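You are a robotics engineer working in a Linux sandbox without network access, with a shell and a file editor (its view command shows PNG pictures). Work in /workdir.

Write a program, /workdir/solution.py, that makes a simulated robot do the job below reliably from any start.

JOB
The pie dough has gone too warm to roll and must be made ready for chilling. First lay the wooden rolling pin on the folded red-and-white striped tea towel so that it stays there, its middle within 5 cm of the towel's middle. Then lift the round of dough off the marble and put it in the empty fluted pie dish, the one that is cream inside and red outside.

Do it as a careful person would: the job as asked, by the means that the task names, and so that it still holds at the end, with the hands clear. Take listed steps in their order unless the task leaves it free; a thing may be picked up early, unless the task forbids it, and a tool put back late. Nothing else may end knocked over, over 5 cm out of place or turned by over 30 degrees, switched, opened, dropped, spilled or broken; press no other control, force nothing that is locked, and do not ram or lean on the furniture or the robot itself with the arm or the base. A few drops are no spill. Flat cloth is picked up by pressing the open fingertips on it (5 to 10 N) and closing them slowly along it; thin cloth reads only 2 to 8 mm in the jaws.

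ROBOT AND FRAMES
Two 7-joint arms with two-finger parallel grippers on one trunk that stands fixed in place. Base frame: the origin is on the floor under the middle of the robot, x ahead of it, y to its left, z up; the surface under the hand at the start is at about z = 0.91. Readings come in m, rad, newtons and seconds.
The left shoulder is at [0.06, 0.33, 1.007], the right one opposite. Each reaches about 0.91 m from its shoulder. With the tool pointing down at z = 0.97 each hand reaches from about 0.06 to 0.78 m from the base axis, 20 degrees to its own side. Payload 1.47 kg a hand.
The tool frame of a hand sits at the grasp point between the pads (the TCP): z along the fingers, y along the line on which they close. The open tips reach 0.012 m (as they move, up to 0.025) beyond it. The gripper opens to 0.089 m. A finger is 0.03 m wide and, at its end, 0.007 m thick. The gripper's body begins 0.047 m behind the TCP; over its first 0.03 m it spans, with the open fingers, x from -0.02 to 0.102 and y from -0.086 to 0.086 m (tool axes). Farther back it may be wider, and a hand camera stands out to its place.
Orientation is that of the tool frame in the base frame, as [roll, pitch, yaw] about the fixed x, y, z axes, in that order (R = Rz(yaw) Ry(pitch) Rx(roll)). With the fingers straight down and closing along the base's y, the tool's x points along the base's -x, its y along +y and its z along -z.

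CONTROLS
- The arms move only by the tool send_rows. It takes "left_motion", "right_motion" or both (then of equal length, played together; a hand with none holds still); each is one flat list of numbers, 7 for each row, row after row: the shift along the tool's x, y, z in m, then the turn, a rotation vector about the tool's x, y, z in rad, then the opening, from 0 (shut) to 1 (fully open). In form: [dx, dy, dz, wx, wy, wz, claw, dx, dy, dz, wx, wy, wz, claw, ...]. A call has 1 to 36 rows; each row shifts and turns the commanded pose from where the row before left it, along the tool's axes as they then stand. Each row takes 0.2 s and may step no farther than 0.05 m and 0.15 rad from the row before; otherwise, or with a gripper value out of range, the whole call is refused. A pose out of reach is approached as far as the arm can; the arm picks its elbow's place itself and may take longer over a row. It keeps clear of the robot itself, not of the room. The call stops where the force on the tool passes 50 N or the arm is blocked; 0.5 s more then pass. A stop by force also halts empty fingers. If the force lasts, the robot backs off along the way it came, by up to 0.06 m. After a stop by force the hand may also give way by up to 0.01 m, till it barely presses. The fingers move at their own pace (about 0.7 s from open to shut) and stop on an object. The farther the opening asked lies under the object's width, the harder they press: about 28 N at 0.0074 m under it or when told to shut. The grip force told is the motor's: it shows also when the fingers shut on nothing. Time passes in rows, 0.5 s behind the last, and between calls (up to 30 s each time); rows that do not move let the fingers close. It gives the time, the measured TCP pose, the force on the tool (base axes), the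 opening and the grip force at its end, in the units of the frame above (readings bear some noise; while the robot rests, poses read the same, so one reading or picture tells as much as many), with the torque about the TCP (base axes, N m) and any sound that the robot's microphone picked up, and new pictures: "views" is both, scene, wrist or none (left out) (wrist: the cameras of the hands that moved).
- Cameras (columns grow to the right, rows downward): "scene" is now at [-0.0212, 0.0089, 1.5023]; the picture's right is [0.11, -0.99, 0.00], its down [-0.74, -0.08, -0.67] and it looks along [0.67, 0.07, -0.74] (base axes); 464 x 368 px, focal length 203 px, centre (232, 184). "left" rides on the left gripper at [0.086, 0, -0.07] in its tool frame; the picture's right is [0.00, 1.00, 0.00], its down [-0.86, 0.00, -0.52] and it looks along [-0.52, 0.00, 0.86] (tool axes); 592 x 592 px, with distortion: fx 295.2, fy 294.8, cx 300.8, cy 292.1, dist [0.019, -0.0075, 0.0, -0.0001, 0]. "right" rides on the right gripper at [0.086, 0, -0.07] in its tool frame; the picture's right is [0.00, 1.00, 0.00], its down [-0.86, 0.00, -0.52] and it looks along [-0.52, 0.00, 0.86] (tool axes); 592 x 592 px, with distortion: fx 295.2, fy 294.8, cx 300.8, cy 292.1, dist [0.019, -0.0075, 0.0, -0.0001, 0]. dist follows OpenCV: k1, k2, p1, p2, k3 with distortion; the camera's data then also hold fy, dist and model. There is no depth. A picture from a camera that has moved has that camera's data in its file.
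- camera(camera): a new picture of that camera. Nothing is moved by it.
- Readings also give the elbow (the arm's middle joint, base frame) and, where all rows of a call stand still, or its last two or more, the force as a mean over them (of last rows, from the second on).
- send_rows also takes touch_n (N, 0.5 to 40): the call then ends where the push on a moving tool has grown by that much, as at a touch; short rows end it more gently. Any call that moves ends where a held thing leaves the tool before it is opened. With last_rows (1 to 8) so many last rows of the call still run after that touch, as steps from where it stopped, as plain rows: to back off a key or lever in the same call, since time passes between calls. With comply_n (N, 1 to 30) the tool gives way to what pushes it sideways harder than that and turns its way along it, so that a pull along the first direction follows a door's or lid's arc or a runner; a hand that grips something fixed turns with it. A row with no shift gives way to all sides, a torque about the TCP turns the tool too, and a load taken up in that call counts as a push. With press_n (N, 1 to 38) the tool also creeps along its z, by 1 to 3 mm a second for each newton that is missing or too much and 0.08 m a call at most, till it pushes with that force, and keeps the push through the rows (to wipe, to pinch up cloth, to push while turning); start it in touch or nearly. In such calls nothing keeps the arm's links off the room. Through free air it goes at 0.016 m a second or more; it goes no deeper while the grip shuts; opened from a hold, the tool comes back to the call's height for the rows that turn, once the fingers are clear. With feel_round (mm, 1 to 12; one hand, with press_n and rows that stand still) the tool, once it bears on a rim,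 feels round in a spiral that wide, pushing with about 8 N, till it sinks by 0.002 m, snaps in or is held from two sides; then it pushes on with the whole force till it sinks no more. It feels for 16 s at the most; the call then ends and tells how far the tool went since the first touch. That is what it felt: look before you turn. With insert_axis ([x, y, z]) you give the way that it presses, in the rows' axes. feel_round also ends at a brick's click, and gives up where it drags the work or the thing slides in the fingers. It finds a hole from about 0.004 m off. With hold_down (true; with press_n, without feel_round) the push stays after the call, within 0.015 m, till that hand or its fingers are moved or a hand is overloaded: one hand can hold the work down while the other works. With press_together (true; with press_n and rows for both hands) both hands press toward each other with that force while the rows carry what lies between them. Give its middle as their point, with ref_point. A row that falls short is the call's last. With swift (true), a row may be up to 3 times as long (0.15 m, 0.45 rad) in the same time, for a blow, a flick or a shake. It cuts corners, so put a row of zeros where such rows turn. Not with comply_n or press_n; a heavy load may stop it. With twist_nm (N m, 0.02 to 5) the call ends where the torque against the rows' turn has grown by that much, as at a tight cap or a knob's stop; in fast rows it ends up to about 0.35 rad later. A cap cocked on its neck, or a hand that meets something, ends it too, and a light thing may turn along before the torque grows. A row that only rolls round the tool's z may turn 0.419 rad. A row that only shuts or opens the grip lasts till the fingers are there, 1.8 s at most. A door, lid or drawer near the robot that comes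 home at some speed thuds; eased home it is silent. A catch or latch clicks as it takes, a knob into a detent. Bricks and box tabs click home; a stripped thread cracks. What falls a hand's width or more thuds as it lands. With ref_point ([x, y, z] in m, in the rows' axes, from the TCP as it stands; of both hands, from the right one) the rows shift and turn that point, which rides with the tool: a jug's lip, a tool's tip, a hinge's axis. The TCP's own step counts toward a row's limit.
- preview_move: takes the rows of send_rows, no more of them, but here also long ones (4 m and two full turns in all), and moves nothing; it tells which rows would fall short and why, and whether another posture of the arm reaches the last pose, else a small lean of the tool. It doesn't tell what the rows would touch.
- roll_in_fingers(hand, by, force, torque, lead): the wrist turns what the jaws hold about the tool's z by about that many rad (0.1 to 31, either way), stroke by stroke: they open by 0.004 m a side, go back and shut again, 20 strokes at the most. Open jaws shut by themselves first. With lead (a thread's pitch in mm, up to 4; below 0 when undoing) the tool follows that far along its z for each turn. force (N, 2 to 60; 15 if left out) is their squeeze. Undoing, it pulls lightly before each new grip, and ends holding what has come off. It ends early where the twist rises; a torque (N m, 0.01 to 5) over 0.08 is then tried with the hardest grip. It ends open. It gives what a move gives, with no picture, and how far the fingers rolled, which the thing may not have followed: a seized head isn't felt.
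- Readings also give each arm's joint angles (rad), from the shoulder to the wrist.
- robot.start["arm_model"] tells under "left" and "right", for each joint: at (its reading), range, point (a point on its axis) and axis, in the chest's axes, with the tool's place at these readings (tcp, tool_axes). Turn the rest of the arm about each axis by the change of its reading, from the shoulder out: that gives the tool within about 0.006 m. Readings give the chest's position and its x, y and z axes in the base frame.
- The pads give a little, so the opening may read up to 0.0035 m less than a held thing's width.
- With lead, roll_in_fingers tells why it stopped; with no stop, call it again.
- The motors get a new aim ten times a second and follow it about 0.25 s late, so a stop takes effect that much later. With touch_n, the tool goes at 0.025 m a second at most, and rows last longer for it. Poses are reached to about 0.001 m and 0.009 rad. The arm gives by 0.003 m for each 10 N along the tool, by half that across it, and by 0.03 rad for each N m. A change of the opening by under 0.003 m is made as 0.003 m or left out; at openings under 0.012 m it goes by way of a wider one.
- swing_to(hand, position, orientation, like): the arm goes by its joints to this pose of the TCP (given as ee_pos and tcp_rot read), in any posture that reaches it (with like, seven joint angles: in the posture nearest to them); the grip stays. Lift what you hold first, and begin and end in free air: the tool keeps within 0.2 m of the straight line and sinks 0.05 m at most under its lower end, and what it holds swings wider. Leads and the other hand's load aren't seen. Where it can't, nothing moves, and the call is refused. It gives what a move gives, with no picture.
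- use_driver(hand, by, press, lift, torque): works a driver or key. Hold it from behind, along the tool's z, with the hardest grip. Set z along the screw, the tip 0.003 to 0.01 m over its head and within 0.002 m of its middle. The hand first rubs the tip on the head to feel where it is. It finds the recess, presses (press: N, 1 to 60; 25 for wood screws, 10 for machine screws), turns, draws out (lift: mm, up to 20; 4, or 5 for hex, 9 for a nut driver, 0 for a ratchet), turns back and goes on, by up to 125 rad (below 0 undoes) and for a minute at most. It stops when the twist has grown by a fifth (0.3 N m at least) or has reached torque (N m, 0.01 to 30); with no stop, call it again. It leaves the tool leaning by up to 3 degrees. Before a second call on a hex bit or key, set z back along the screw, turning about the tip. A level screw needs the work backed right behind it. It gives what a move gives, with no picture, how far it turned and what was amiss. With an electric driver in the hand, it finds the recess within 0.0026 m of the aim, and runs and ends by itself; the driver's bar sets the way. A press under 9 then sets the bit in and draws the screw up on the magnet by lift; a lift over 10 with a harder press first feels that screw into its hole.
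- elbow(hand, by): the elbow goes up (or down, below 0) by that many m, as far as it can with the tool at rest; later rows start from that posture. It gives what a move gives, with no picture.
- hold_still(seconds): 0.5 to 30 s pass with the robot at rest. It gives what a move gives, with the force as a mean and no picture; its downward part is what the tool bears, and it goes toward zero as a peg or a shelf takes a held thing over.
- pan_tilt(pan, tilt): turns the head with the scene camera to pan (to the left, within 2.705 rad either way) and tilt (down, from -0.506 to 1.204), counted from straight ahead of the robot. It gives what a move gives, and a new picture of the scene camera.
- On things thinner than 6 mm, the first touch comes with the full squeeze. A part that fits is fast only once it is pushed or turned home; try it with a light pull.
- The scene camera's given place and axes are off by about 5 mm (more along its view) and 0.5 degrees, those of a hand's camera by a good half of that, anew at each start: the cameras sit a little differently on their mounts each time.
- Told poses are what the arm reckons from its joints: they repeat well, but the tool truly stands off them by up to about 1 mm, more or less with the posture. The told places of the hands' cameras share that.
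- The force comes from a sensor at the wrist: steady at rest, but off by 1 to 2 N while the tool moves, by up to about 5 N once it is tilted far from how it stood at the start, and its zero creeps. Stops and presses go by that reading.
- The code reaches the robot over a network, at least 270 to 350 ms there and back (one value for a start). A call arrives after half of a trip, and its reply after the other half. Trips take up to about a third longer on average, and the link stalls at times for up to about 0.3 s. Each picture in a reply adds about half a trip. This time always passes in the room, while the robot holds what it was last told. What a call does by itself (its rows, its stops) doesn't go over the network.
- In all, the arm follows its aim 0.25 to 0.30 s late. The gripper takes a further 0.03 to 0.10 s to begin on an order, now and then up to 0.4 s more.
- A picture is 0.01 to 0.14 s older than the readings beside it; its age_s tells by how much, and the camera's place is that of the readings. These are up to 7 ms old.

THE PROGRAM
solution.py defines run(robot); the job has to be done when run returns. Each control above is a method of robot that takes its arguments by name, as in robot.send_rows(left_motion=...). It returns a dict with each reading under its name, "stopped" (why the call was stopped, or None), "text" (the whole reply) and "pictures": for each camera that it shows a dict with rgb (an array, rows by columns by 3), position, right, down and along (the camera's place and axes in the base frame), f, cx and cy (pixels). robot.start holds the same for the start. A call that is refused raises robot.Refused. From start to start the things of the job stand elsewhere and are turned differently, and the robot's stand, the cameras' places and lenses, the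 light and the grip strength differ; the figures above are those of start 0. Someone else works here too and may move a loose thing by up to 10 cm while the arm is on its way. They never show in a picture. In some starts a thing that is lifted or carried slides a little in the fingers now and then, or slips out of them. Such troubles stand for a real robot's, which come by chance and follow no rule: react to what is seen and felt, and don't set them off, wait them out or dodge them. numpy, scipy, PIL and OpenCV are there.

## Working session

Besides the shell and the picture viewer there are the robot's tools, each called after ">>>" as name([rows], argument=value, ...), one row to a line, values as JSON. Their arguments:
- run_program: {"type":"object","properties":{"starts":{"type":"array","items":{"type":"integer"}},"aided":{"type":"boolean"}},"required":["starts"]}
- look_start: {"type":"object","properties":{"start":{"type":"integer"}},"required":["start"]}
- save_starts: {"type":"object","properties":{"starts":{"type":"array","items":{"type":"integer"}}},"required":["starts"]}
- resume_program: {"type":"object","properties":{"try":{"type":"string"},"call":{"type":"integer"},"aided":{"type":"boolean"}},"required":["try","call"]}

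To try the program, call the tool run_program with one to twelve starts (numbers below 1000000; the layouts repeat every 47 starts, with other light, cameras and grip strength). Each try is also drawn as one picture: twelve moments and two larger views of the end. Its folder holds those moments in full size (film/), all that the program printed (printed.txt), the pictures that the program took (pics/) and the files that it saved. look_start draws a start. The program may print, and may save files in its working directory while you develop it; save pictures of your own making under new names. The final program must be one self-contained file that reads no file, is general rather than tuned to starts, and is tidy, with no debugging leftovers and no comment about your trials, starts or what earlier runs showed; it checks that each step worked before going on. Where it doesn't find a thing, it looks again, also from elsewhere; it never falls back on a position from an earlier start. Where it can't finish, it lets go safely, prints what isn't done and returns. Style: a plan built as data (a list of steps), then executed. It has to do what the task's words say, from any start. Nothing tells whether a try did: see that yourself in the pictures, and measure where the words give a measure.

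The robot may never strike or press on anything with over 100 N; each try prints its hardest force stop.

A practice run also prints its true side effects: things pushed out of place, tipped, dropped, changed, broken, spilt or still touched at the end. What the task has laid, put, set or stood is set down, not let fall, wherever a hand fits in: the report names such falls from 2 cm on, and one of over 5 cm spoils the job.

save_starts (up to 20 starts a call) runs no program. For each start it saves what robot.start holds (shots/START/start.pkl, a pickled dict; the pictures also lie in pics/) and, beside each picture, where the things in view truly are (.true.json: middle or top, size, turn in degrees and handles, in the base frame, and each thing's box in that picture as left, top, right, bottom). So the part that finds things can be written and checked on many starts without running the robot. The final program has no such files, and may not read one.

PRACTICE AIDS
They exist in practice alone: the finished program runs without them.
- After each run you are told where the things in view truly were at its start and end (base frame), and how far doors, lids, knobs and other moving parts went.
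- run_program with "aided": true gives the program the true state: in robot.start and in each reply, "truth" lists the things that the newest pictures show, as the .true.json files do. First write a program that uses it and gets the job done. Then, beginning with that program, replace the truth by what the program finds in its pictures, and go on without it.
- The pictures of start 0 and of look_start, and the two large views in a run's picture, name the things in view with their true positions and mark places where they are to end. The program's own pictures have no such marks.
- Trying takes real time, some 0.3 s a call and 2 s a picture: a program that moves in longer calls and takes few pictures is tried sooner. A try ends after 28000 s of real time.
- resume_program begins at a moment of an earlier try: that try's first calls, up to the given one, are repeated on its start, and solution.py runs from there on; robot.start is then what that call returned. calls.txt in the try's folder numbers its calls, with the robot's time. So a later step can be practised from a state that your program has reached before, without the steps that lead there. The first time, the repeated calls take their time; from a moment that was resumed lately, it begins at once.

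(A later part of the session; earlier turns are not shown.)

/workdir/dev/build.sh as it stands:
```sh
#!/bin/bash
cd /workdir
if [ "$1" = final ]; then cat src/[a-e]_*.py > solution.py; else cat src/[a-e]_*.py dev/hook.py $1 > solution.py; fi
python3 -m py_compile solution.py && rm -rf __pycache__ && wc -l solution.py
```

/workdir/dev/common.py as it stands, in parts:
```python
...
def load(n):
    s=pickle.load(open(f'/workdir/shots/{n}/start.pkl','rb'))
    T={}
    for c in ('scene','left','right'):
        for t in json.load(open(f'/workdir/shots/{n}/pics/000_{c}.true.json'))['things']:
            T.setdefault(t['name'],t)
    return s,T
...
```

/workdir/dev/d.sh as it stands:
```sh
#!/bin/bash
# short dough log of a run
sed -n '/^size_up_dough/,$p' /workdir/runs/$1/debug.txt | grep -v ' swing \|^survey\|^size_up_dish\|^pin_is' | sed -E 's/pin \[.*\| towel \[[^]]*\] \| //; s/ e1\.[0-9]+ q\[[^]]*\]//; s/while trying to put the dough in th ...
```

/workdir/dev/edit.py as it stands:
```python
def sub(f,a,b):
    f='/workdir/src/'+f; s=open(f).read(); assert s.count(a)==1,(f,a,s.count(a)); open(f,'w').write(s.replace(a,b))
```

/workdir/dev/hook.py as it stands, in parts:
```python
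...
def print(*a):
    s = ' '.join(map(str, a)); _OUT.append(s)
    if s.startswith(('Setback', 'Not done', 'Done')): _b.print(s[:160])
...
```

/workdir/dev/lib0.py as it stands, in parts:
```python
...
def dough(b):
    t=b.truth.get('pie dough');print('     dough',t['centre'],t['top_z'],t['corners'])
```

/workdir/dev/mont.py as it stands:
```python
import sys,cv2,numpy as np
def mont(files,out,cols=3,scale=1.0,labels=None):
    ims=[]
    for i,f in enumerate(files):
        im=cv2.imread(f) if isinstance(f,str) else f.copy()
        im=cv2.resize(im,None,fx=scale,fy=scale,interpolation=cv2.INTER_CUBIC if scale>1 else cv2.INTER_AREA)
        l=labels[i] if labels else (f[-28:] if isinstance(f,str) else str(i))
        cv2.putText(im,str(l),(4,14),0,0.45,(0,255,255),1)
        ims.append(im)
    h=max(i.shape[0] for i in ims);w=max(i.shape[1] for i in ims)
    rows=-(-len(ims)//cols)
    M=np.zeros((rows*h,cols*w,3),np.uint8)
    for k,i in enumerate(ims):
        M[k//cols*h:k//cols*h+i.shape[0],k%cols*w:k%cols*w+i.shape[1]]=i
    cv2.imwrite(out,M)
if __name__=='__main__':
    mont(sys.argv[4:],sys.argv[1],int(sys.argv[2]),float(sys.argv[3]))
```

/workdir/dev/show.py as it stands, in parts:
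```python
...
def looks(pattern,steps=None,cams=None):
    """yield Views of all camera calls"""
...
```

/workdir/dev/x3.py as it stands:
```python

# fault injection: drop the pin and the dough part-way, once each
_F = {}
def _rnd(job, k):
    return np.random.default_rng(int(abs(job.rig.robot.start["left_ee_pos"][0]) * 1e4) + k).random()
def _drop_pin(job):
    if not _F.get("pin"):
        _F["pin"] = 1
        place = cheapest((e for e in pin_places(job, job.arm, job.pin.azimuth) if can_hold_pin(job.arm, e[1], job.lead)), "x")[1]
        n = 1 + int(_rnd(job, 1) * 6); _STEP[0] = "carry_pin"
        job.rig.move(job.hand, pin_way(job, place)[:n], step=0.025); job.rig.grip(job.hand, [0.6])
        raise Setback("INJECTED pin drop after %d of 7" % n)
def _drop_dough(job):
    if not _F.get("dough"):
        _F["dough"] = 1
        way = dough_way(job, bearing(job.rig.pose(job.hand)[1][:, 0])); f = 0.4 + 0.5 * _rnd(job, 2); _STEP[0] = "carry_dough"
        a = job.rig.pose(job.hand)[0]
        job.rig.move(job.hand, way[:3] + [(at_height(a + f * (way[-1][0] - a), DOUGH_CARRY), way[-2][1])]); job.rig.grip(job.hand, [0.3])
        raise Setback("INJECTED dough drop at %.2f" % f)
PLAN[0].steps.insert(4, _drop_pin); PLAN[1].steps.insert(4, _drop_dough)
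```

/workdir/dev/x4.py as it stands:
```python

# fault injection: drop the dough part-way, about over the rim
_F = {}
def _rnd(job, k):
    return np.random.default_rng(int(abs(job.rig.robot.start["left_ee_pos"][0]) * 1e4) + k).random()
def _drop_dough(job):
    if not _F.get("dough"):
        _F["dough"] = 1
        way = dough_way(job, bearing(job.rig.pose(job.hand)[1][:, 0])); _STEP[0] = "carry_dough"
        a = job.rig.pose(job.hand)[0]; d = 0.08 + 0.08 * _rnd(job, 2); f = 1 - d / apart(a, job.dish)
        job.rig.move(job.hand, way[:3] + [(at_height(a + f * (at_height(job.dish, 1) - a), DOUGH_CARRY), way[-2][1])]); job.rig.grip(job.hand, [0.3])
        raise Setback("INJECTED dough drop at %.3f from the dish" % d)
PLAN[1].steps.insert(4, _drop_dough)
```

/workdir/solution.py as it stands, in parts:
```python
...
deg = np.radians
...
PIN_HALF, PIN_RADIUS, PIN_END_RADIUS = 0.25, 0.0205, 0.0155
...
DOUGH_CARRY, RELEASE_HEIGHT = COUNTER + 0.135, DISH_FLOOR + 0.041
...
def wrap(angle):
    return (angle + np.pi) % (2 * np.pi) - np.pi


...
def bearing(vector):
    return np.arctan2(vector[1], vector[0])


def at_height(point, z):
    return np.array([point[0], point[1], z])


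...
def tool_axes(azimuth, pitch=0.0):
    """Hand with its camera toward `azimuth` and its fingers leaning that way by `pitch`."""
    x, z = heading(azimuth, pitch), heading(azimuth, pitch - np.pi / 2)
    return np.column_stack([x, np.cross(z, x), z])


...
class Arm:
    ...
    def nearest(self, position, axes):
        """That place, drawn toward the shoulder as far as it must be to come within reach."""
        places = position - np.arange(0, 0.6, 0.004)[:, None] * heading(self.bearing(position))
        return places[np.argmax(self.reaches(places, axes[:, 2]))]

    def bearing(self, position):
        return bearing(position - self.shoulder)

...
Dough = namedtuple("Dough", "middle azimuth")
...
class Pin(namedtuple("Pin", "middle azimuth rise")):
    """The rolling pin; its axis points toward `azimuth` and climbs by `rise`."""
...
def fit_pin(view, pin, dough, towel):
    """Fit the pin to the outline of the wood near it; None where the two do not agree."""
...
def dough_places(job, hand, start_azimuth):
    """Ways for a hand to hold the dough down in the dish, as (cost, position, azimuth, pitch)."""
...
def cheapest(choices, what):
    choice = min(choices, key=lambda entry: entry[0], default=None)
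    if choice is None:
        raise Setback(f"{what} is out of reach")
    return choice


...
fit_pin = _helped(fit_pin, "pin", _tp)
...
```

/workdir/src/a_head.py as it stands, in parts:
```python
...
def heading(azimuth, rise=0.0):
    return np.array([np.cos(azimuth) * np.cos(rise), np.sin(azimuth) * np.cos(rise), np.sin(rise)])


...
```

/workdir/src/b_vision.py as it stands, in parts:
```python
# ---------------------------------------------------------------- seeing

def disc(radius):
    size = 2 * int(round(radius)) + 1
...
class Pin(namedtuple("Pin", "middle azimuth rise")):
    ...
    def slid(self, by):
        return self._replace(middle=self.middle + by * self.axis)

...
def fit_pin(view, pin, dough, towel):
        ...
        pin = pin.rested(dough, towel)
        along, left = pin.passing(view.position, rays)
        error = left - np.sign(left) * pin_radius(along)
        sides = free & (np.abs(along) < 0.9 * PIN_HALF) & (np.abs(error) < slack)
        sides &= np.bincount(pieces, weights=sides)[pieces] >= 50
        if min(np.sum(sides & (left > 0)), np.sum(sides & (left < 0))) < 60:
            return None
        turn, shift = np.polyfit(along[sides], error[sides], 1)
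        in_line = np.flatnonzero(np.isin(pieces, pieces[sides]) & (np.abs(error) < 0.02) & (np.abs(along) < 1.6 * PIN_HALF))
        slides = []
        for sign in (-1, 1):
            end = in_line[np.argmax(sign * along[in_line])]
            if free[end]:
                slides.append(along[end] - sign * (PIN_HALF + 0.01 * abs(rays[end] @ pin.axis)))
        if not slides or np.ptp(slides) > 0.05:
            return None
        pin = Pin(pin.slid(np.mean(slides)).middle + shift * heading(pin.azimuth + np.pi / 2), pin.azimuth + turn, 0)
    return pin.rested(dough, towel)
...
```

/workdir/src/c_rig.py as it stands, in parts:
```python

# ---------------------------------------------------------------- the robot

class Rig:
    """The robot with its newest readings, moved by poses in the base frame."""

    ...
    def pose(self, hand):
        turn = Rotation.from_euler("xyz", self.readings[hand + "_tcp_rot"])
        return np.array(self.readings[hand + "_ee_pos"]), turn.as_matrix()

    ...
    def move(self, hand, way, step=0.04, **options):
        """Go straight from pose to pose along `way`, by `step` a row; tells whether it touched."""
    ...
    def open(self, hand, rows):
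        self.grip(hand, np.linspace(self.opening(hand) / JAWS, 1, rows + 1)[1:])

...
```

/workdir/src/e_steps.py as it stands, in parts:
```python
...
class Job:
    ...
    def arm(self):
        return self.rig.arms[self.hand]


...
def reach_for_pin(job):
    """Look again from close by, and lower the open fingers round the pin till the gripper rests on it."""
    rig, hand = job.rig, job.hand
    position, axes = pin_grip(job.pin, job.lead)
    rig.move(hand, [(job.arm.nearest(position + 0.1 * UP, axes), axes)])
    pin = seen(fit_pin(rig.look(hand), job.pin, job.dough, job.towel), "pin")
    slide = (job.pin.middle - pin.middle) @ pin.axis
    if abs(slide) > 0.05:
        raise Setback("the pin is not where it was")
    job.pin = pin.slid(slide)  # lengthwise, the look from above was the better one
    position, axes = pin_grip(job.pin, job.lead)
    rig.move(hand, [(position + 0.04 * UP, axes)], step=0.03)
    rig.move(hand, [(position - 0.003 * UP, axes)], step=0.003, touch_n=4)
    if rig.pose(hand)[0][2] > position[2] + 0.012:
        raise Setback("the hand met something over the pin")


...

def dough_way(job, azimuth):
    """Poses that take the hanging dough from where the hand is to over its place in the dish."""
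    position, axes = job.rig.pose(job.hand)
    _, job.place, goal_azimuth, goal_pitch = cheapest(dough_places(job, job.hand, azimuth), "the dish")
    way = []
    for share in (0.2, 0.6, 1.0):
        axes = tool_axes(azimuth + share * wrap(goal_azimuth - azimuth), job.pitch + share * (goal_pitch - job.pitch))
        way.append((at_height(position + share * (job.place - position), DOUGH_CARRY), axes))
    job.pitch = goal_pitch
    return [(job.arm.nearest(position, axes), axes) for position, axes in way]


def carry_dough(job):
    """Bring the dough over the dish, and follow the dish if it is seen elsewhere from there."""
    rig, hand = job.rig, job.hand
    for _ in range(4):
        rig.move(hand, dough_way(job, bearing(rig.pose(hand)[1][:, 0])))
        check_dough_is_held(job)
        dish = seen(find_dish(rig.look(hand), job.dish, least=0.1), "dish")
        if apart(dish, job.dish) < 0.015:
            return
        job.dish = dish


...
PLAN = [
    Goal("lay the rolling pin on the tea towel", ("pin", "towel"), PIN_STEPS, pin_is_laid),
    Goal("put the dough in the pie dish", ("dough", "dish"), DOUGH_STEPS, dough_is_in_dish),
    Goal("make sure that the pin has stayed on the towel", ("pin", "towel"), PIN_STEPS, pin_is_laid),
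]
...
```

```bash
cd /workdir/dev && cat > ends.py <<'E'
"""ends.py PATTERN: the last check pictures (dough, pin) of each run -> m2.png"""
from PIL import Image, ImageDraw
import glob, json, sys
ims=[]
steps=sys.argv[2].split(',') if len(sys.argv)>2 else ['dough_is_in_dish']
for r in sorted(glob.glob('/workdir/runs/'+sys.argv[1])):
    log=json.load(open(r+'/log.json'))
    files={c:sorted(glob.glob(r+'/pics/*_%s.png'%c))[1:] for c in ('scene','left','right')}
    last={}
    for e in log:
        for c in e['pics']:
            f=files[c].pop(0) if files[c] else None
            if e['control']=='camera' and c!='scene': last[e['step']]=f
    for s in steps:
        if s in last:
            im=Image.open(last[s]).convert('RGB').resize((444,444));ImageDraw.Draw(im).text((4,4),r.split('/')[-1]+' '+s,fill='yellow');ims.append(im)
W=Image.new('RGB',(444*4,444*((len(ims)+3)//4)))
for i,im in enumerate(ims): W.paste(im,((i%4)*444,(i//4)*444))
W.save('/workdir/dev/m2.png')
E
python3 ends.py '033*' size_up_dough,dough_is_in_dish; cd ..; for s in 26 52; do dev/d.sh 033_start$s | tail -22; done
```

```text
   40 t 97.1 send_ l p[0.397 0.105 1.042] F[ 0.  -0.1 -0.1] w0.0259 g0.1 
Setback : INJECTED dough drop at 0.149 from the dish.
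   41 t100.1 send_ l p[0.397 0.105 1.042] F[ 0.  -0.2 -0.1] w0.0888 g0.0 
   42 t101.7 send_ l p[0.397 0.105 1.101] F[-0.2  0.2 -0.2] w0.0888 g0.0 
dough_is_in_dish@45 [0.0s] dough [0.414 0.122 0.928] | dish [0.348 0.258 0.918] | pitch 0
size_up_dough@50 [0.1s] dough [0.394 0.112 0.928] | dish [0.344 0.244 0.918] | pitch 0
   51 t118.8 send_ r p[0.394 0.112 1.029] F[-0.3  0.   0.1] w0.0888 g0.0 
   53 t124.5 send_ r p[0.395 0.112 0.932] F[-0.1  0.   2.5] w0.0888 g0.0 
reach_for_dough@53 [0.1s] dough [0.394 0.112 0.928] | dish [0.344 0.244 0.918] | pitch 0
   54 t133.7 send_ r p[0.395 0.112 0.935] F[-1.9 -2.1  8.2] w0.0080 g13.9 
   55 t136.6 hold_ r p[0.395 0.112 0.935] F[-1.6 -1.8  8. ] w0.0077 g12.6 
pinch_dough@55 [0.1s] dough [0.394 0.112 0.928] | dish [0.344 0.244 0.918] | pitch 0
   56 t139.1 send_ r p[0.395 0.112 0.981] F[-0.3  0.1 -2.1] w0.0067 g10.7 
lift_dough@56 [0.0s] dough [0.394 0.112 0.928] | dish [0.344 0.244 0.918] | pitch 0
   57 t142.0 send_ r p[0.345 0.244 1.045] F[-0.4  0.  -2.5] w0.0067 g10.8 
carry_dough@58 [0.1s] dough [0.394 0.112 0.928] | dish [0.344 0.244 0.918] | pitch 0
   59 t145.5 send_ r p[0.343 0.244 0.958] F[ 0.   0.4 -2.3] w0.0067 g10.7 
   60 t148.5 send_ r p[0.343 0.244 0.958] F[-0.1  0.2  0. ] w0.0883 g0.0 
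   61 t150.6 send_ r p[0.336 0.23  1.081] F[0.1 0.  0.1] w0.0883 g0.0 
set_dough_down@61 [0.0s] dough [0.344 0.244 0.959] | dish [0.344 0.244 0.918] | pitch 0
dough_is_in_dish@64 [0.1s] dough [0.387 0.239 0.928] | dish [0.344 0.244 0.918] | pitch 0
Done.
Setback : INJECTED dough drop at 0.150 from the dish.
   39 t 95.2 send_ r p[ 0.497 -0.002  1.04 ] F[-0.1  0.1  0.3] w0.0888 g0.0 
   40 t 96.8 send_ r p[ 0.497 -0.002  1.099] F[-0.2  0.1  0.3] w0.0888 g0.1 
dough_is_in_dish@43 [0.0s] dough [0.515 0.009 0.928] | dish [0.46  0.15  0.918] | pitch 0
size_up_dough@48 [0.1s] dough [ 0.49  -0.     0.928] | dish [0.456 0.142 0.918] | pitch 0
   49 t115.5 send_ r p[ 4.900e-01 -1.000e-03  1.027e+00] F[-0.1  0.   0.2] w0.0888 g0.0 
   51 t121.3 send_ r p[ 0.489 -0.     0.933] F[0.3 0.  3.4] w0.0888 g0.1 
reach_for_dough@51 [0.1s] dough [ 0.49  -0.     0.928] | dish [0.456 0.142 0.918] | pitch 0
   52 t124.9 send_ r p[0.49  0.    0.928] F[0.4 0.5 1. ] w0.0692 g0.0 stopped in row 11 (right hand): the held thing left the tool; the commanded pose
   53 t131.3 send_ r p[ 0.49  -0.     0.935] F[-0.7 -1.3  7.2] w0.0080 g14.4 
   54 t134.2 hold_ r p[ 0.49  -0.     0.935] F[-1.1 -1.5  7.5] w0.0071 g12.2 
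pinch_dough@54 [0.1s] dough [ 0.49  -0.     0.928] | dish [0.456 0.142 0.918] | pitch 0
   55 t136.7 send_ r p[ 0.49 -0.    0.98] F[ 0.2  0.2 -1.1] w0.0069 g10.4 
lift_dough@55 [0.0s] dough [ 0.49  -0.     0.928] | dish [0.456 0.142 0.918] | pitch 0
   56 t139.0 send_ r p[0.456 0.142 1.044] F[-0.2 -0.1 -1.8] w0.0064 g9.5 
carry_dough@57 [0.1s] dough [ 0.49  -0.     0.928] | dish [0.456 0.142 0.918] | pitch 0
   58 t141.6 send_ r p[0.456 0.142 0.96 ] F[-0.1  0.  -1.5] w0.0064 g9.7 
   59 t144.5 send_ r p[0.456 0.142 0.959] F[-0.1 -0.2  0.5] w0.0888 g0.1 
   60 t146.4 send_ r p[0.456 0.142 1.08 ] F[ 0.  -0.1  0.1] w0.0888 g0.1 
set_dough_down@60 [0.0s] dough [0.456 0.142 0.959] | dish [0.456 0.142 0.918] | pitch 0
dough_is_in_dish@63 [0.1s] dough [0.468 0.145 0.928] | dish [0.457 0.143 0.918] | pitch 0
Done.
```

View /workdir/dev/m2.png

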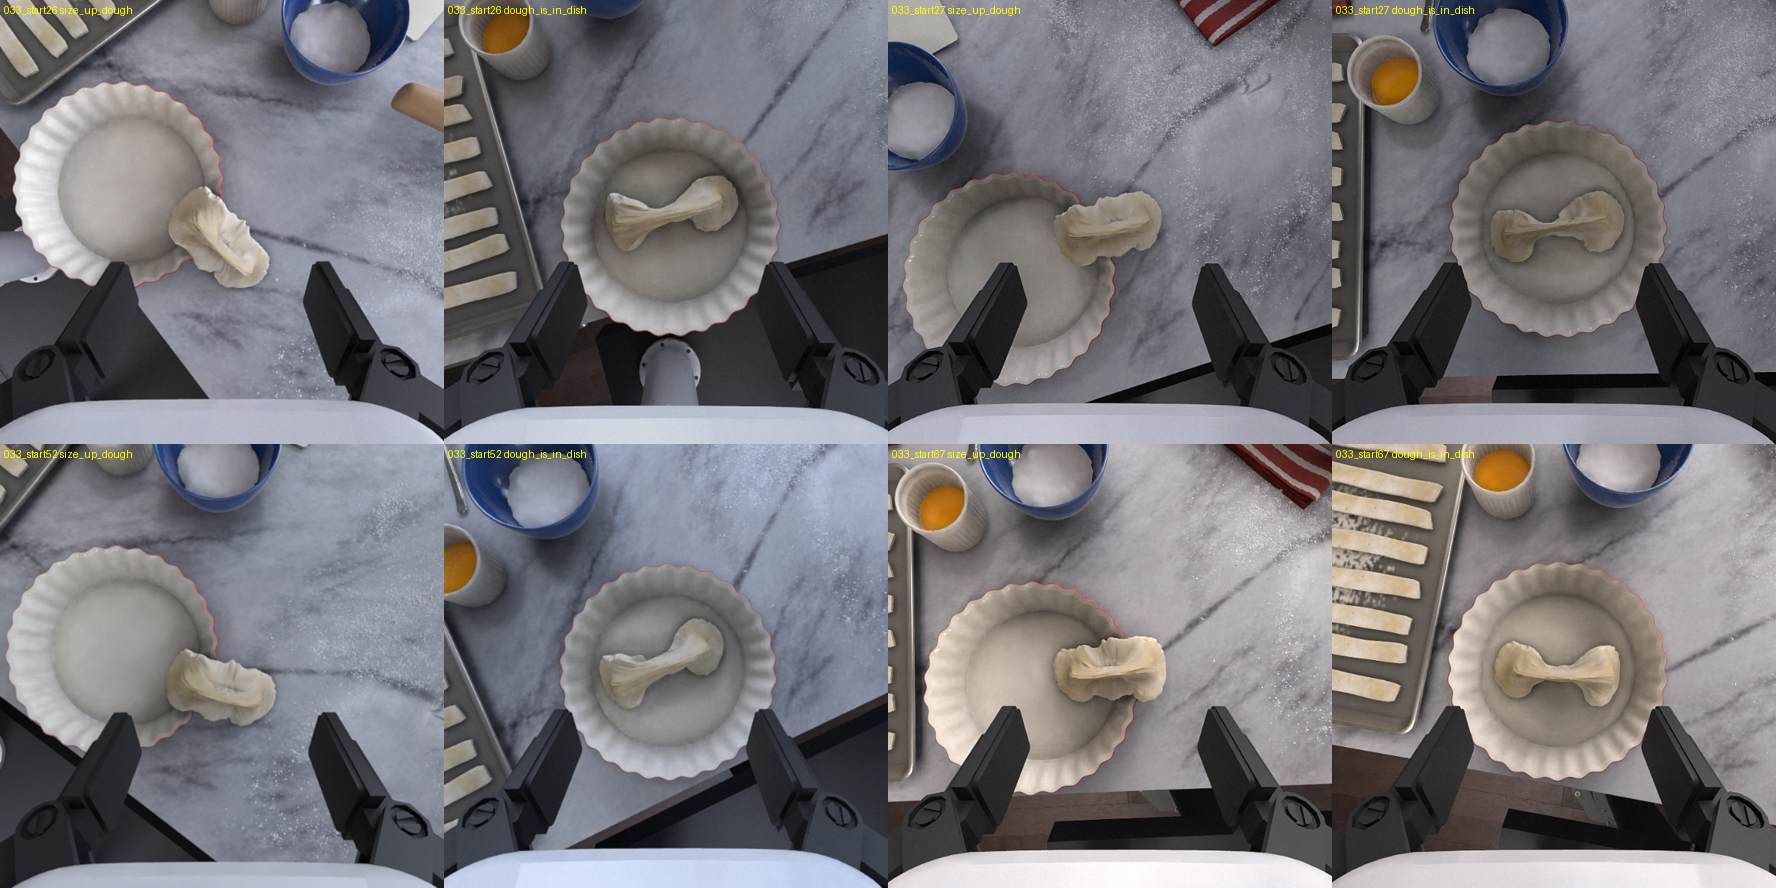

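```bash
cd /workdir && cat > dev/x7.py <<'E'

# fault injection: as if each thing had been moved by up to 10 cm just after it was measured
_F = {}
def _shift(job, k):
    g = np.random.default_rng(int(abs(job.rig.robot.start["left_ee_pos"][0]) * 1e4) + k)
    s = (0.04 + 0.06 * g.random()) * heading(g.random() * 2 * np.pi)
    _b.print("INJECT", ["towel", "pin", "dish", "dough"][k], np.round(s, 3)); print("INJECT", k, s)
    return s
def _once(k):
    _F[k] = _F.get(k, 0) + 1
    return _F[k]
def _move_pin(job):
    if _once(1) == 1: job.pin = job.pin._replace(middle=job.pin.middle + _shift(job, 1))
def _move_towel(job):
    if _once(0) == 1: job.towel = job.towel + _shift(job, 0)
def _move_dough(job):
    if _once(3) == 1: job.dough = job.dough._replace(middle=job.dough.middle + _shift(job, 3))
def _move_dish(job):
    if _once(2) == 1: job.dish = job.dish + _shift(job, 2)
PLAN[0].steps.insert(4, _move_towel); PLAN[0].steps.insert(2, _move_pin)
PLAN[1].steps.insert(5, _move_dish); PLAN[1].steps.insert(2, _move_dough)
E
dev/build.sh dev/x7.py
```

```text
1124 solution.py
```

>>> run_program(starts=[49,50,54,55,57,60,62,69])

```text
start 49: the program ran to its end; ended at 164 s after 78 calls; force stops 0; side effects: none; picture: runs/034_start49/film.png
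truly, at the start (base frame, m): rolling pin middle [0.664, -0.181, 0.942], turned -92.0 degrees; folded tea towel middle [0.884, -0.092, 0.918], turned -62.0 degrees; pie dough middle [0.662, -0.129, 0.918]; pie dish middle [0.548, 0.251, 0.932], turned 175.0 degrees; front left hob knob middle [0.538, -0.678, 0.924], turned to 0.0 degrees (shut 0.0, open 180.0); back left hob knob middle [0.538, -0.768, 0.924], turned to 0.0 degrees (shut 0.0, open 180.0); oven mode dial middle [0.374, -0.612, 0.817], turned to 0.0 degrees (shut 0.0, open 270.0); back right hob knob middle [0.538, -0.858, 0.924], turned to 0.0 degrees (shut 0.0, open 180.0)
truly, at the end (base frame, m): rolling pin middle [0.886, -0.097, 0.947], turned -132.0 degrees; folded tea towel middle [0.884, -0.092, 0.918], turned -62.0 degrees; pie dough middle [0.554, 0.241, 0.93]; pie dish middle [0.548, 0.251, 0.932], turned 175.0 degrees; pastry strip middle [0.486, 0.646, 0.916]; pastry strip middle [0.533, 0.646, 0.916]; front left hob knob middle [0.538, -0.678, 0.924], turned to 0.0 degrees (shut 0.0, open 180.0); oven mode dial middle [0.374, -0.612, 0.817], turned to 0.0 degrees (shut 0.0, open 270.0); pastry strip middle [0.577, 0.649, 0.916]
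truly, parts that move: front left hob knob turns from 0 (shut) to 180 (open) degrees: 0 at the start, 0 to 0 on the way, 0 at the end; back left hob knob turns from 0 (shut) to 180 (open) degrees: 0 at the start, 0 to 0 on the way, 0 at the end; oven mode dial turns from 0 (shut) to 270 (open) degrees: 0 at the start, 0 to 0 on the way, 0 at the end; back right hob knob turns from 0 (shut) to 180 (open) degrees: 0 at the start, 0 to 0 on the way, 0 at the end; baking unit top drawer slides from 0 (shut) to 420 (open) mm: 0 at the start, 0 to 0 on the way, 0 at the end
INJECT pin [-0.057 -0.008  0.   ]
Setback while trying to lay the rolling pin on the tea towel: the pin is not where it was.
INJECT towel [ 0.031 -0.074  0.   ]
INJECT dough [0.015 0.056 0.   ]
Setback while trying to put the dough in the pie dish: the dough is not where it was.
INJECT dish [ 0.06  -0.063  0.   ]
Done.

start 50: the program ran to its end; ended at 149 s after 75 calls; force stops 0; side effects: none; picture: runs/034_start50/film.png
truly, at the start (base frame, m): rolling pin middle [0.614, -0.131, 0.942], turned -91.0 degrees; folded tea towel middle [0.804, -0.198, 0.918], turned 152.0 degrees; pie dough middle [0.612, -0.079, 0.918]; pie dish middle [0.545, 0.313, 0.932], turned -92.0 degrees
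truly, at the end (base frame, m): rolling pin middle [0.791, -0.194, 0.947], turned -147.0 degrees; folded tea towel middle [0.804, -0.198, 0.918], turned 152.0 degrees; pie dough middle [0.549, 0.321, 0.93]; pie dish middle [0.545, 0.313, 0.932], turned -92.0 degrees; front left hob knob middle [0.488, -0.628, 0.924], turned to 0.0 degrees (shut 0.0, open 180.0); pastry strip middle [0.436, 0.696, 0.916]; pastry strip middle [0.483, 0.696, 0.916]; back left hob knob middle [0.488, -0.718, 0.924], turned to 0.0 degrees (shut 0.0, open 180.0); pastry strip middle [0.527, 0.699, 0.916]; oven mode dial middle [0.324, -0.562, 0.817], turned to 0.0 degrees (shut 0.0, open 270.0)
truly, parts that move: front left hob knob turns from 0 (shut) to 180 (open) degrees: 0 at the start, 0 to 0 on the way, 0 at the end; back left hob knob turns from 0 (shut) to 180 (open) degrees: 0 at the start, 0 to 0 on the way, 0 at the end; oven mode dial turns from 0 (shut) to 270 (open) degrees: 0 at the start, 0 to 0 on the way, 0 at the end; baking unit top drawer slides from 0 (shut) to 420 (open) mm: 0 at the start, 0 to 0 on the way, 0 at the end
INJECT pin [0.025 0.047 0.   ]
Setback while trying to lay the rolling pin on the tea towel: the pin is not where it was.
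INJECT towel [-0.008  0.054  0.   ]
INJECT dough [-0.06   0.003  0.   ]
Setback while trying to put the dough in the pie dish: the dough is not where it was.
INJECT dish [0.056 0.014 0.   ]
Done.

start 54: the program ran to its end; ended at 161 s after 78 calls; force stops 0; side effects: none; picture: runs/034_start54/film.png
truly, at the start (base frame, m): rolling pin middle [0.664, -0.131, 0.942], turned -91.0 degrees; folded tea towel middle [0.867, -0.08, 0.918], turned 36.0 degrees; pie dough middle [0.662, -0.079, 0.918]; pie dish middle [0.519, 0.34, 0.932], turned 106.0 degrees
truly, at the end (base frame, m): rolling pin middle [0.866, -0.081, 0.947], turned -127.0 degrees; folded tea towel middle [0.868, -0.079, 0.918], turned 36.0 degrees; pie dough middle [0.519, 0.336, 0.931]; pie dish middle [0.519, 0.34, 0.932], turned 105.0 degrees; pastry strip middle [0.486, 0.696, 0.916]; front left hob knob middle [0.538, -0.628, 0.924], turned to 0.0 degrees (shut 0.0, open 180.0); pastry strip middle [0.533, 0.696, 0.916]; back left hob knob middle [0.538, -0.718, 0.924], turned to 0.0 degrees (shut 0.0, open 180.0); oven mode dial middle [0.374, -0.562, 0.817], turned to 0.0 degrees (shut 0.0, open 270.0)
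truly, parts that move: front left hob knob turns from 0 (shut) to 180 (open) degrees: 0 at the start, 0 to 0 on the way, 0 at the end; oven mode dial turns from 0 (shut) to 270 (open) degrees: 0 at the start, 0 to 0 on the way, 0 at the end; back left hob knob turns from 0 (shut) to 180 (open) degrees: 0 at the start, 0 to 0 on the way, 0 at the end; baking unit top drawer slides from 0 (shut) to 420 (open) mm: 0 at the start, 0 to 0 on the way, 0 at the end
INJECT pin [0.024 0.074 0.   ]
Setback while trying to lay the rolling pin on the tea towel: the pin is not where it was.
INJECT towel [0.009 0.06  0.   ]
INJECT dough [ 0.05  -0.033  0.   ]
Setback while trying to put the dough in the pie dish: the dough is not where it was.
INJECT dish [-0.013  0.087  0.   ]
Done.

start 55: the program ran to its end; ended at 147 s after 75 calls; force stops 0; side effects: none; picture: runs/034_start55/film.png
truly, at the start (base frame, m): rolling pin middle [0.614, -0.131, 0.942], turned -92.0 degrees; folded tea towel middle [0.838, -0.235, 0.918], turned -129.0 degrees; pie dough middle [0.612, -0.079, 0.918]; pie dish middle [0.474, 0.311, 0.932], turned 178.0 degrees
truly, at the end (base frame, m): rolling pin middle [0.833, -0.233, 0.947], turned -162.0 degrees; folded tea towel middle [0.838, -0.235, 0.918], turned -129.0 degrees; pie dough middle [0.473, 0.319, 0.93]; pie dish middle [0.474, 0.311, 0.932], turned 178.0 degrees; front left hob knob middle [0.488, -0.628, 0.924], turned to 0.0 degrees (shut 0.0, open 180.0); pastry strip middle [0.436, 0.696, 0.916]; pastry strip middle [0.483, 0.696, 0.916]; back left hob knob middle [0.488, -0.718, 0.924], turned to 0.0 degrees (shut 0.0, open 180.0); pastry strip middle [0.527, 0.699, 0.916]; oven mode dial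 middle [0.324, -0.562, 0.817], turned to 0.0 degrees (shut 0.0, open 270.0)
truly, parts that move: front left hob knob turns from 0 (shut) to 180 (open) degrees: 0 at the start, 0 to 0 on the way, 0 at the end; back left hob knob turns from 0 (shut) to 180 (open) degrees: 0 at the start, 0 to 0 on the way, 0 at the end; oven mode dial turns from 0 (shut) to 270 (open) degrees: 0 at the start, 0 to 0 on the way, 0 at the end; baking unit top drawer slides from 0 (shut) to 420 (open) mm: 0 at the start, 0 to 0 on the way, 0 at the end
INJECT pin [0.073 0.05  0.   ]
Setback while trying to lay the rolling pin on the tea towel: the pin is not where it was.
INJECT towel [-0.067 -0.034  0.   ]
INJECT dough [0.077 0.018 0.   ]
Setback while trying to put the dough in the pie dish: the dough is not where it was.
INJECT dish [0.031 0.093 0.   ]
Done.

start 57: the program ran to its end; ended at 175 s after 78 calls; force stops 0; side effects: none; picture: runs/034_start57/film.png
truly, at the start (base frame, m): rolling pin middle [0.564, -0.281, 0.942], turned -92.0 degrees; folded tea towel middle [0.858, -0.232, 0.918], turned -6.0 degrees; pie dough middle [0.562, -0.229, 0.918]; pie dish middle [0.473, 0.209, 0.932], turned -11.0 degrees
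truly, at the end (base frame, m): rolling pin middle [0.851, -0.234, 0.947], turned -127.0 degrees; folded tea towel middle [0.858, -0.232, 0.918], turned -6.0 degrees; pie dough middle [0.463, 0.197, 0.93]; pie dish middle [0.473, 0.209, 0.932], turned -11.0 degrees; pastry strip middle [0.386, 0.546, 0.916]; pastry strip middle [0.433, 0.546, 0.916]; pastry strip middle [0.477, 0.549, 0.916]; pastry strip middle [0.526, 0.546, 0.916]; baking sheet middle [0.55, 0.548, 0.919], turned 0.0 degrees; front left hob knob middle [0.438, -0.778, 0.924], turned to 0.0 degrees (shut 0.0, open 180.0); pastry strip middle [0.574, 0.543, 0.916]
truly, parts that move: front left hob knob turns from 0 (shut) to 180 (open) degrees: 0 at the start, 0 to 0 on the way, 0 at the end; baking unit top drawer slides from 0 (shut) to 420 (open) mm: 0 at the start, 0 to 0 on the way, 0 at the end
INJECT pin [-0.022 -0.047  0.   ]
Setback while trying to lay the rolling pin on the tea towel: the pin is not where it was.
INJECT towel [-0.052  0.052  0.   ]
INJECT dough [ 0.04  -0.027  0.   ]
Setback while trying to put the dough in the pie dish: the dough is not where it was.
INJECT dish [0.031 0.041 0.   ]
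Done.

start 60: the program ran to its end; ended at 202 s after 96 calls; force stops 0; side effects: none; picture: runs/034_start60/film.png
truly, at the start (base frame, m): rolling pin middle [0.614, -0.131, 0.942], turned -92.0 degrees; folded tea towel middle [0.832, -0.025, 0.918], turned -27.0 degrees; pie dough middle [0.612, -0.079, 0.918]; pie dish middle [0.497, 0.328, 0.932], turned 171.0 degrees
truly, at the end (base frame, m): rolling pin middle [0.834, -0.02, 0.947], turned -61.0 degrees; folded tea towel middle [0.832, -0.025, 0.918], turned -27.0 degrees; pie dough middle [0.494, 0.327, 0.93]; pie dish middle [0.497, 0.328, 0.932], turned 171.0 degrees; front left hob knob middle [0.488, -0.628, 0.924], turned to 0.0 degrees (shut 0.0, open 180.0); pastry strip middle [0.436, 0.696, 0.916]; pastry strip middle [0.483, 0.696, 0.916]; back left hob knob middle [0.488, -0.718, 0.924], turned to 0.0 degrees (shut 0.0, open 180.0); pastry strip middle [0.527, 0.699, 0.916]; oven mode dial middle [0.324, -0.562, 0.817], turned to 0.0 degrees (shut 0.0, open 270.0)
truly, parts that move: front left hob knob turns from 0 (shut) to 180 (open) degrees: 0 at the start, 0 to 0 on the way, 0 at the end; back left hob knob turns from 0 (shut) to 180 (open) degrees: 0 at the start, 0 to 0 on the way, 0 at the end; oven mode dial turns from 0 (shut) to 270 (open) degrees: 0 at the start, 0 to 0 on the way, 0 at the end; baking unit top drawer slides from 0 (shut) to 420 (open) mm: 0 at the start, 0 to 0 on the way, 0 at the end
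INJECT pin [ 0.085 -0.03   0.   ]
Setback while trying to lay the rolling pin on the tea towel: the pin is not where it was.
INJECT towel [0.068 0.067 0.   ]
Setback while trying to lay the rolling pin on the tea towel: the towel is not where it was.
INJECT dough [ 0.057 -0.001  0.   ]
Setback while trying to put the dough in the pie dish: the dough is not where it was.
INJECT dish [ 0.081 -0.016  0.   ]
Done.

start 62: the program ran to its end; ended at 148 s after 75 calls; force stops 0; side effects: none; picture: runs/034_start62/film.png
truly, at the start (base frame, m): rolling pin middle [0.564, -0.131, 0.942], turned -91.0 degrees; folded tea towel middle [0.819, -0.076, 0.918], turned 90.0 degrees; pie dough middle [0.562, -0.079, 0.918]; pie dish middle [0.485, 0.299, 0.932], turned -87.0 degrees
truly, at the end (base frame, m): rolling pin middle [0.819, -0.077, 0.947], turned -121.0 degrees; folded tea towel middle [0.819, -0.075, 0.918], turned 89.0 degrees; pie dough middle [0.489, 0.298, 0.929]; pie dish middle [0.485, 0.299, 0.932], turned -87.0 degrees; front left hob knob middle [0.438, -0.628, 0.924], turned to 0.0 degrees (shut 0.0, open 180.0); pastry strip middle [0.386, 0.696, 0.916]; pastry strip middle [0.433, 0.696, 0.916]; back left hob knob middle [0.438, -0.718, 0.924], turned to 0.0 degrees (shut 0.0, open 180.0); pastry strip middle [0.477, 0.699, 0.916]; pastry strip middle [0.526, 0.696, 0.916]; oven mode dial middle [0.274, -0.562, 0.817], turned to 0.0 degrees (shut 0.0, open 270.0); back right hob knob middle [0.438, -0.808, 0.924], turned to 0.0 degrees (shut 0.0, open 180.0); baking sheet middle [0.55, 0.698, 0.919], turned 0.0 degrees
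truly, parts that move: front left hob knob turns from 0 (shut) to 180 (open) degrees: 0 at the start, 0 to 0 on the way, 0 at the end; back left hob knob turns from 0 (shut) to 180 (open) degrees: 0 at the start, 0 to 0 on the way, 0 at the end; oven mode dial turns from 0 (shut) to 270 (open) degrees: 0 at the start, 0 to 0 on the way, 0 at the end; back right hob knob turns from 0 (shut) to 180 (open) degrees: 0 at the start, 0 to 0 on the way, 0 at the end; baking unit top drawer slides from 0 (shut) to 420 (open) mm: 0 at the start, 0 to 0 on the way, 0 at the end
INJECT pin [0.044 0.053 0.   ]
Setback while trying to lay the rolling pin on the tea towel: the pin is not where it was.
INJECT towel [-0.04   0.044  0.   ]
INJECT dough [-0.084  0.044  0.   ]
Setback while trying to put the dough in the pie dish: the dough is not where it was.
INJECT dish [-0.072 -0.03   0.   ]
Done.

start 69: the program ran to its end; ended at 168 s after 78 calls; force stops 0; side effects: none; picture: runs/034_start69/film.png
truly, at the start (base frame, m): rolling pin middle [0.564, -0.281, 0.942], turned -92.0 degrees; folded tea towel middle [0.892, -0.064, 0.918], turned 177.0 degrees; pie dough middle [0.562, -0.229, 0.918]; pie dish middle [0.443, 0.156, 0.932], turned -153.0 degrees; flour bowl middle [0.73, 0.18, 0.944], turned -90.0 degrees; egg wash ramekin middle [0.69, 0.325, 0.933], turned -90.0 degrees
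truly, at the end (base frame, m): rolling pin middle [0.885, -0.066, 0.947], turned 163.0 degrees; folded tea towel middle [0.892, -0.064, 0.918], turned 177.0 degrees; pie dough middle [0.44, 0.16, 0.93]; pie dish middle [0.443, 0.156, 0.932], turned -153.0 degrees; pastry strip middle [0.386, 0.546, 0.916]; pastry strip middle [0.433, 0.546, 0.916]; pastry strip middle [0.477, 0.549, 0.916]; pastry strip middle [0.526, 0.546, 0.916]; baking sheet middle [0.55, 0.548, 0.919], turned 0.0 degrees; front left hob knob middle [0.438, -0.778, 0.924], turned to 0.0 degrees (shut 0.0, open 180.0); pastry strip middle [0.574, 0.543, 0.916]
truly, parts that move: front left hob knob turns from 0 (shut) to 180 (open) degrees: 0 at the start, 0 to 0 on the way, 0 at the end; baking unit top drawer slides from 0 (shut) to 420 (open) mm: 0 at the start, 0 to 0 on the way, 0 at the end; kitchen scale tare button slides from 0 (shut) to 2 (open) mm: -0 at the start, -0 to -0 on the way, -0 at the end
INJECT pin [0.06  0.002 0.   ]
Setback while trying to lay the rolling pin on the tea towel: the pin is not where it was.
INJECT towel [-0.051 -0.027  0.   ]
INJECT dough [ 0.067 -0.025  0.   ]
Setback while trying to put the dough in the pie dish: the dough is not where it was.
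INJECT dish [-0.052  0.007  0.   ]
Done.
```

```bash
cd /workdir/dev && cat > t14.py <<'E'
from show import *
import re
from multiprocessing import Pool
cv2.setNumThreads(1)
def work(run):
    out=[]
    for v in looks(run,['reach_for_pin']):
        L=[l for l in open('/workdir/runs/'+v.run+'/debug.txt') if l.startswith('size_up_pin@') and int(l.split('@')[1].split()[0])<v.call]
        l=L[-1]
        g=lambda k:np.array([float(x) for x in re.search(k+r' \[([^\]]*)\]',l).group(1).split()])
        az,r=map(float,re.search(r'az([-\d.]+) r([-\d.]+)',l).groups())
        p=Pin(g('pin'),deg(az),deg(r))
        q=fit_pin(v,p,Dough(g('dough'),0),g('towel'))
        out.append((v.name,None if q is None else (round(1000*(q.middle-p.middle)@q.axis),round(1000*(q.middle-p.middle)@heading(q.azimuth+np.pi/2)))))
    return out
runs=[r.split('/')[-1] for r in sorted(glob.glob('/workdir/runs/03[2-9]*'))]
print([x for o in Pool(os.cpu_count()).map(work,runs) for x in o])
E
python3 t14.py; cd ..; dev/build.sh final; awk 'length>120{print FILENAME":"FNR": "length}' src/*.py; python3 - <<'E'
import ast,re
s=open('/workdir/solution.py').read()
t=ast.parse(s)
names=set()
for n in ast.walk(t):
    if isinstance(n,(ast.FunctionDef,ast.ClassDef)): names.add(n.name)
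    if isinstance(n,ast.Name) and isinstance(n.ctx,ast.Store): names.add(n.id)
    if isinstance(n,ast.Attribute) and isinstance(n.ctx,ast.Store): names.add(n.attr)
    if isinstance(n,ast.alias): names.add(n.asname or n.name)
    if isinstance(n,ast.arg): names.add(n.arg)
print([n for n in names if len(re.findall(r'\b'+n+r'\b',s))<2])
E
```

```text
[('032_47@12', (7, -1)), ('032_48@12', (7, 6)), ('032_51@12', (3, 3)), ('032_58@12', (5, 1)), ('032_59@12', (7, 7)), ('032_61@12', (8, -2)), ('032_63@12', (7, -1)), ('032_64@12', (6, 1)), ('032_65@12', (8, 1)), ('032_66@13', (7, -1)), ('032_67@13', (8, -1)), ('032_71@12', (6, 7)), ('033_26@14', (6, -2)), ('033_27@12', (0, 0)), ('033_52@12', (3, -1)), ('033_67@13', (9, -1)), ('034_49@12', (14, 2)), ('034_49@24', (13, 2)), ('034_50@12', (2, 4)), ('034_50@24', (4, 4)), ('034_54@12', (7, 4)), ('034_54@24', (9, 4)), ('034_55@12', (5, 1)), ('034_55@24', (9, 2)), ('034_57@12', (7, -1)), ('034_57@24', (4, -2)), ('034_60@12', (9, 3)), ('034_60@24', (7, 6)), ('034_60@46', (10, 0)), ('034_62@12', (9, 6)), ('034_62@24', (15, 4)), ('034_69@12', (1, -1)), ('034_69@24', (2, 1))]
1023 solution.py
src/b_vision.py:293: 124
[]
```

```bash
cd /workdir/dev && python3 - <<'E'
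from edit import sub
sub('b_vision.py','''        in_line = np.flatnonzero(np.isin(pieces, pieces[sides]) & (np.abs(error) < 0.02) & (np.abs(along) < 1.6 * PIN_HALF))
''','''        close = (np.abs(error) < 0.02) & (np.abs(along) < 1.6 * PIN_HALF)
        in_line = np.flatnonzero(close & np.isin(pieces, pieces[sides]))
''')
sub('e_steps.py','''    job.pin = pin.slid(slide)  # lengthwise, the look from above was the better one
''','''    job.pin = pin.slid(slide)  # lengthwise, go by the look from above, which takes in both ends
''')
sub('e_steps.py','''def dough_way(job, azimuth):
    """Poses that take the hanging dough from where the hand is to over its place in the dish."""
    position, axes = job.rig.pose(job.hand)
    _, job.place, goal_azimuth, goal_pitch = cheapest(dough_places(job, job.hand, azimuth), "the dish")
    way = []
    for share in (0.2, 0.6, 1.0):
        axes = tool_axes(azimuth + share * wrap(goal_azimuth - azimuth), job.pitch + share * (goal_pitch - job.pitch))
        way.append((at_height(position + share * (job.place - position), DOUGH_CARRY), axes))
    job.pitch = goal_pitch
    return [(job.arm.nearest(position, axes), axes) for position, axes in way]
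''','''def dough_way(job):
    """Poses that take the hanging dough from where the hand is to over its place in the dish."""
    start, start_axes = job.rig.pose(job.hand)
    azimuth, pitch = bearing(start_axes[:, 0]), job.pitch
    _, job.place, last_azimuth, job.pitch = cheapest(dough_places(job, job.hand, azimuth), "the dish")
    way = [(at_height(start + part * (job.place - start), DOUGH_CARRY),
            tool_axes(azimuth + part * wrap(last_azimuth - azimuth), pitch + part * (job.pitch - pitch)))
           for part in (0.2, 0.6, 1.0)]
    return [(job.arm.nearest(position, axes), axes) for position, axes in way]
''')
sub('e_steps.py','''        rig.move(hand, dough_way(job, bearing(rig.pose(hand)[1][:, 0])))
''','''        rig.move(hand, dough_way(job))
''')
sub('b_vision.py','''# ---------------------------------------------------------------- seeing
''','''
# ---------------------------------------------------------------- seeing
''')
sub('c_rig.py','''
# ---------------------------------------------------------------- the robot
''','''

# ---------------------------------------------------------------- the robot
''')
E
sed -i 's/dough_way(job, bearing(job.rig.pose(job.hand)\[1\]\[:, 0\]))/dough_way(job)/' x3.py x4.py
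cd .. && dev/build.sh final && grep -n -B3 '^# -----' solution.py | cut -c1-70; dev/build.sh
```

```text
1025 solution.py
56-    """A move ended because the fingers lost hold of something."""
57-
58-
59:# ---------------------------------------------------------------- 
--
156-        return bearing(position - self.shoulder)
157-
158-
159:# ----------------------------------------------------------------
--
475-    return cv2.distanceTransform((~things).astype(np.uint8), cv2.D
476-
477-
478:# ----------------------------------------------------------------
--
608-        return min(HANDS, key=lambda hand: apart(place, self.arms[
609-
610-
611:# ----------------------------------------------------------------
--
726-    return cheapest(choices, "the dough or the dish")[1]
727-
728-
729:# ----------------------------------------------------------------
--
773-    return thing
774-
775-
776:# ----------------------------------------------------------------
--
862-    return apart(job.pin.middle, job.towel) < 0.043
863-
864-
865:# ----------------------------------------------------------------
--
981-    rig.withdraw(hand)
982-
983-
984:# ----------------------------------------------------------------
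1105 solution.py
```

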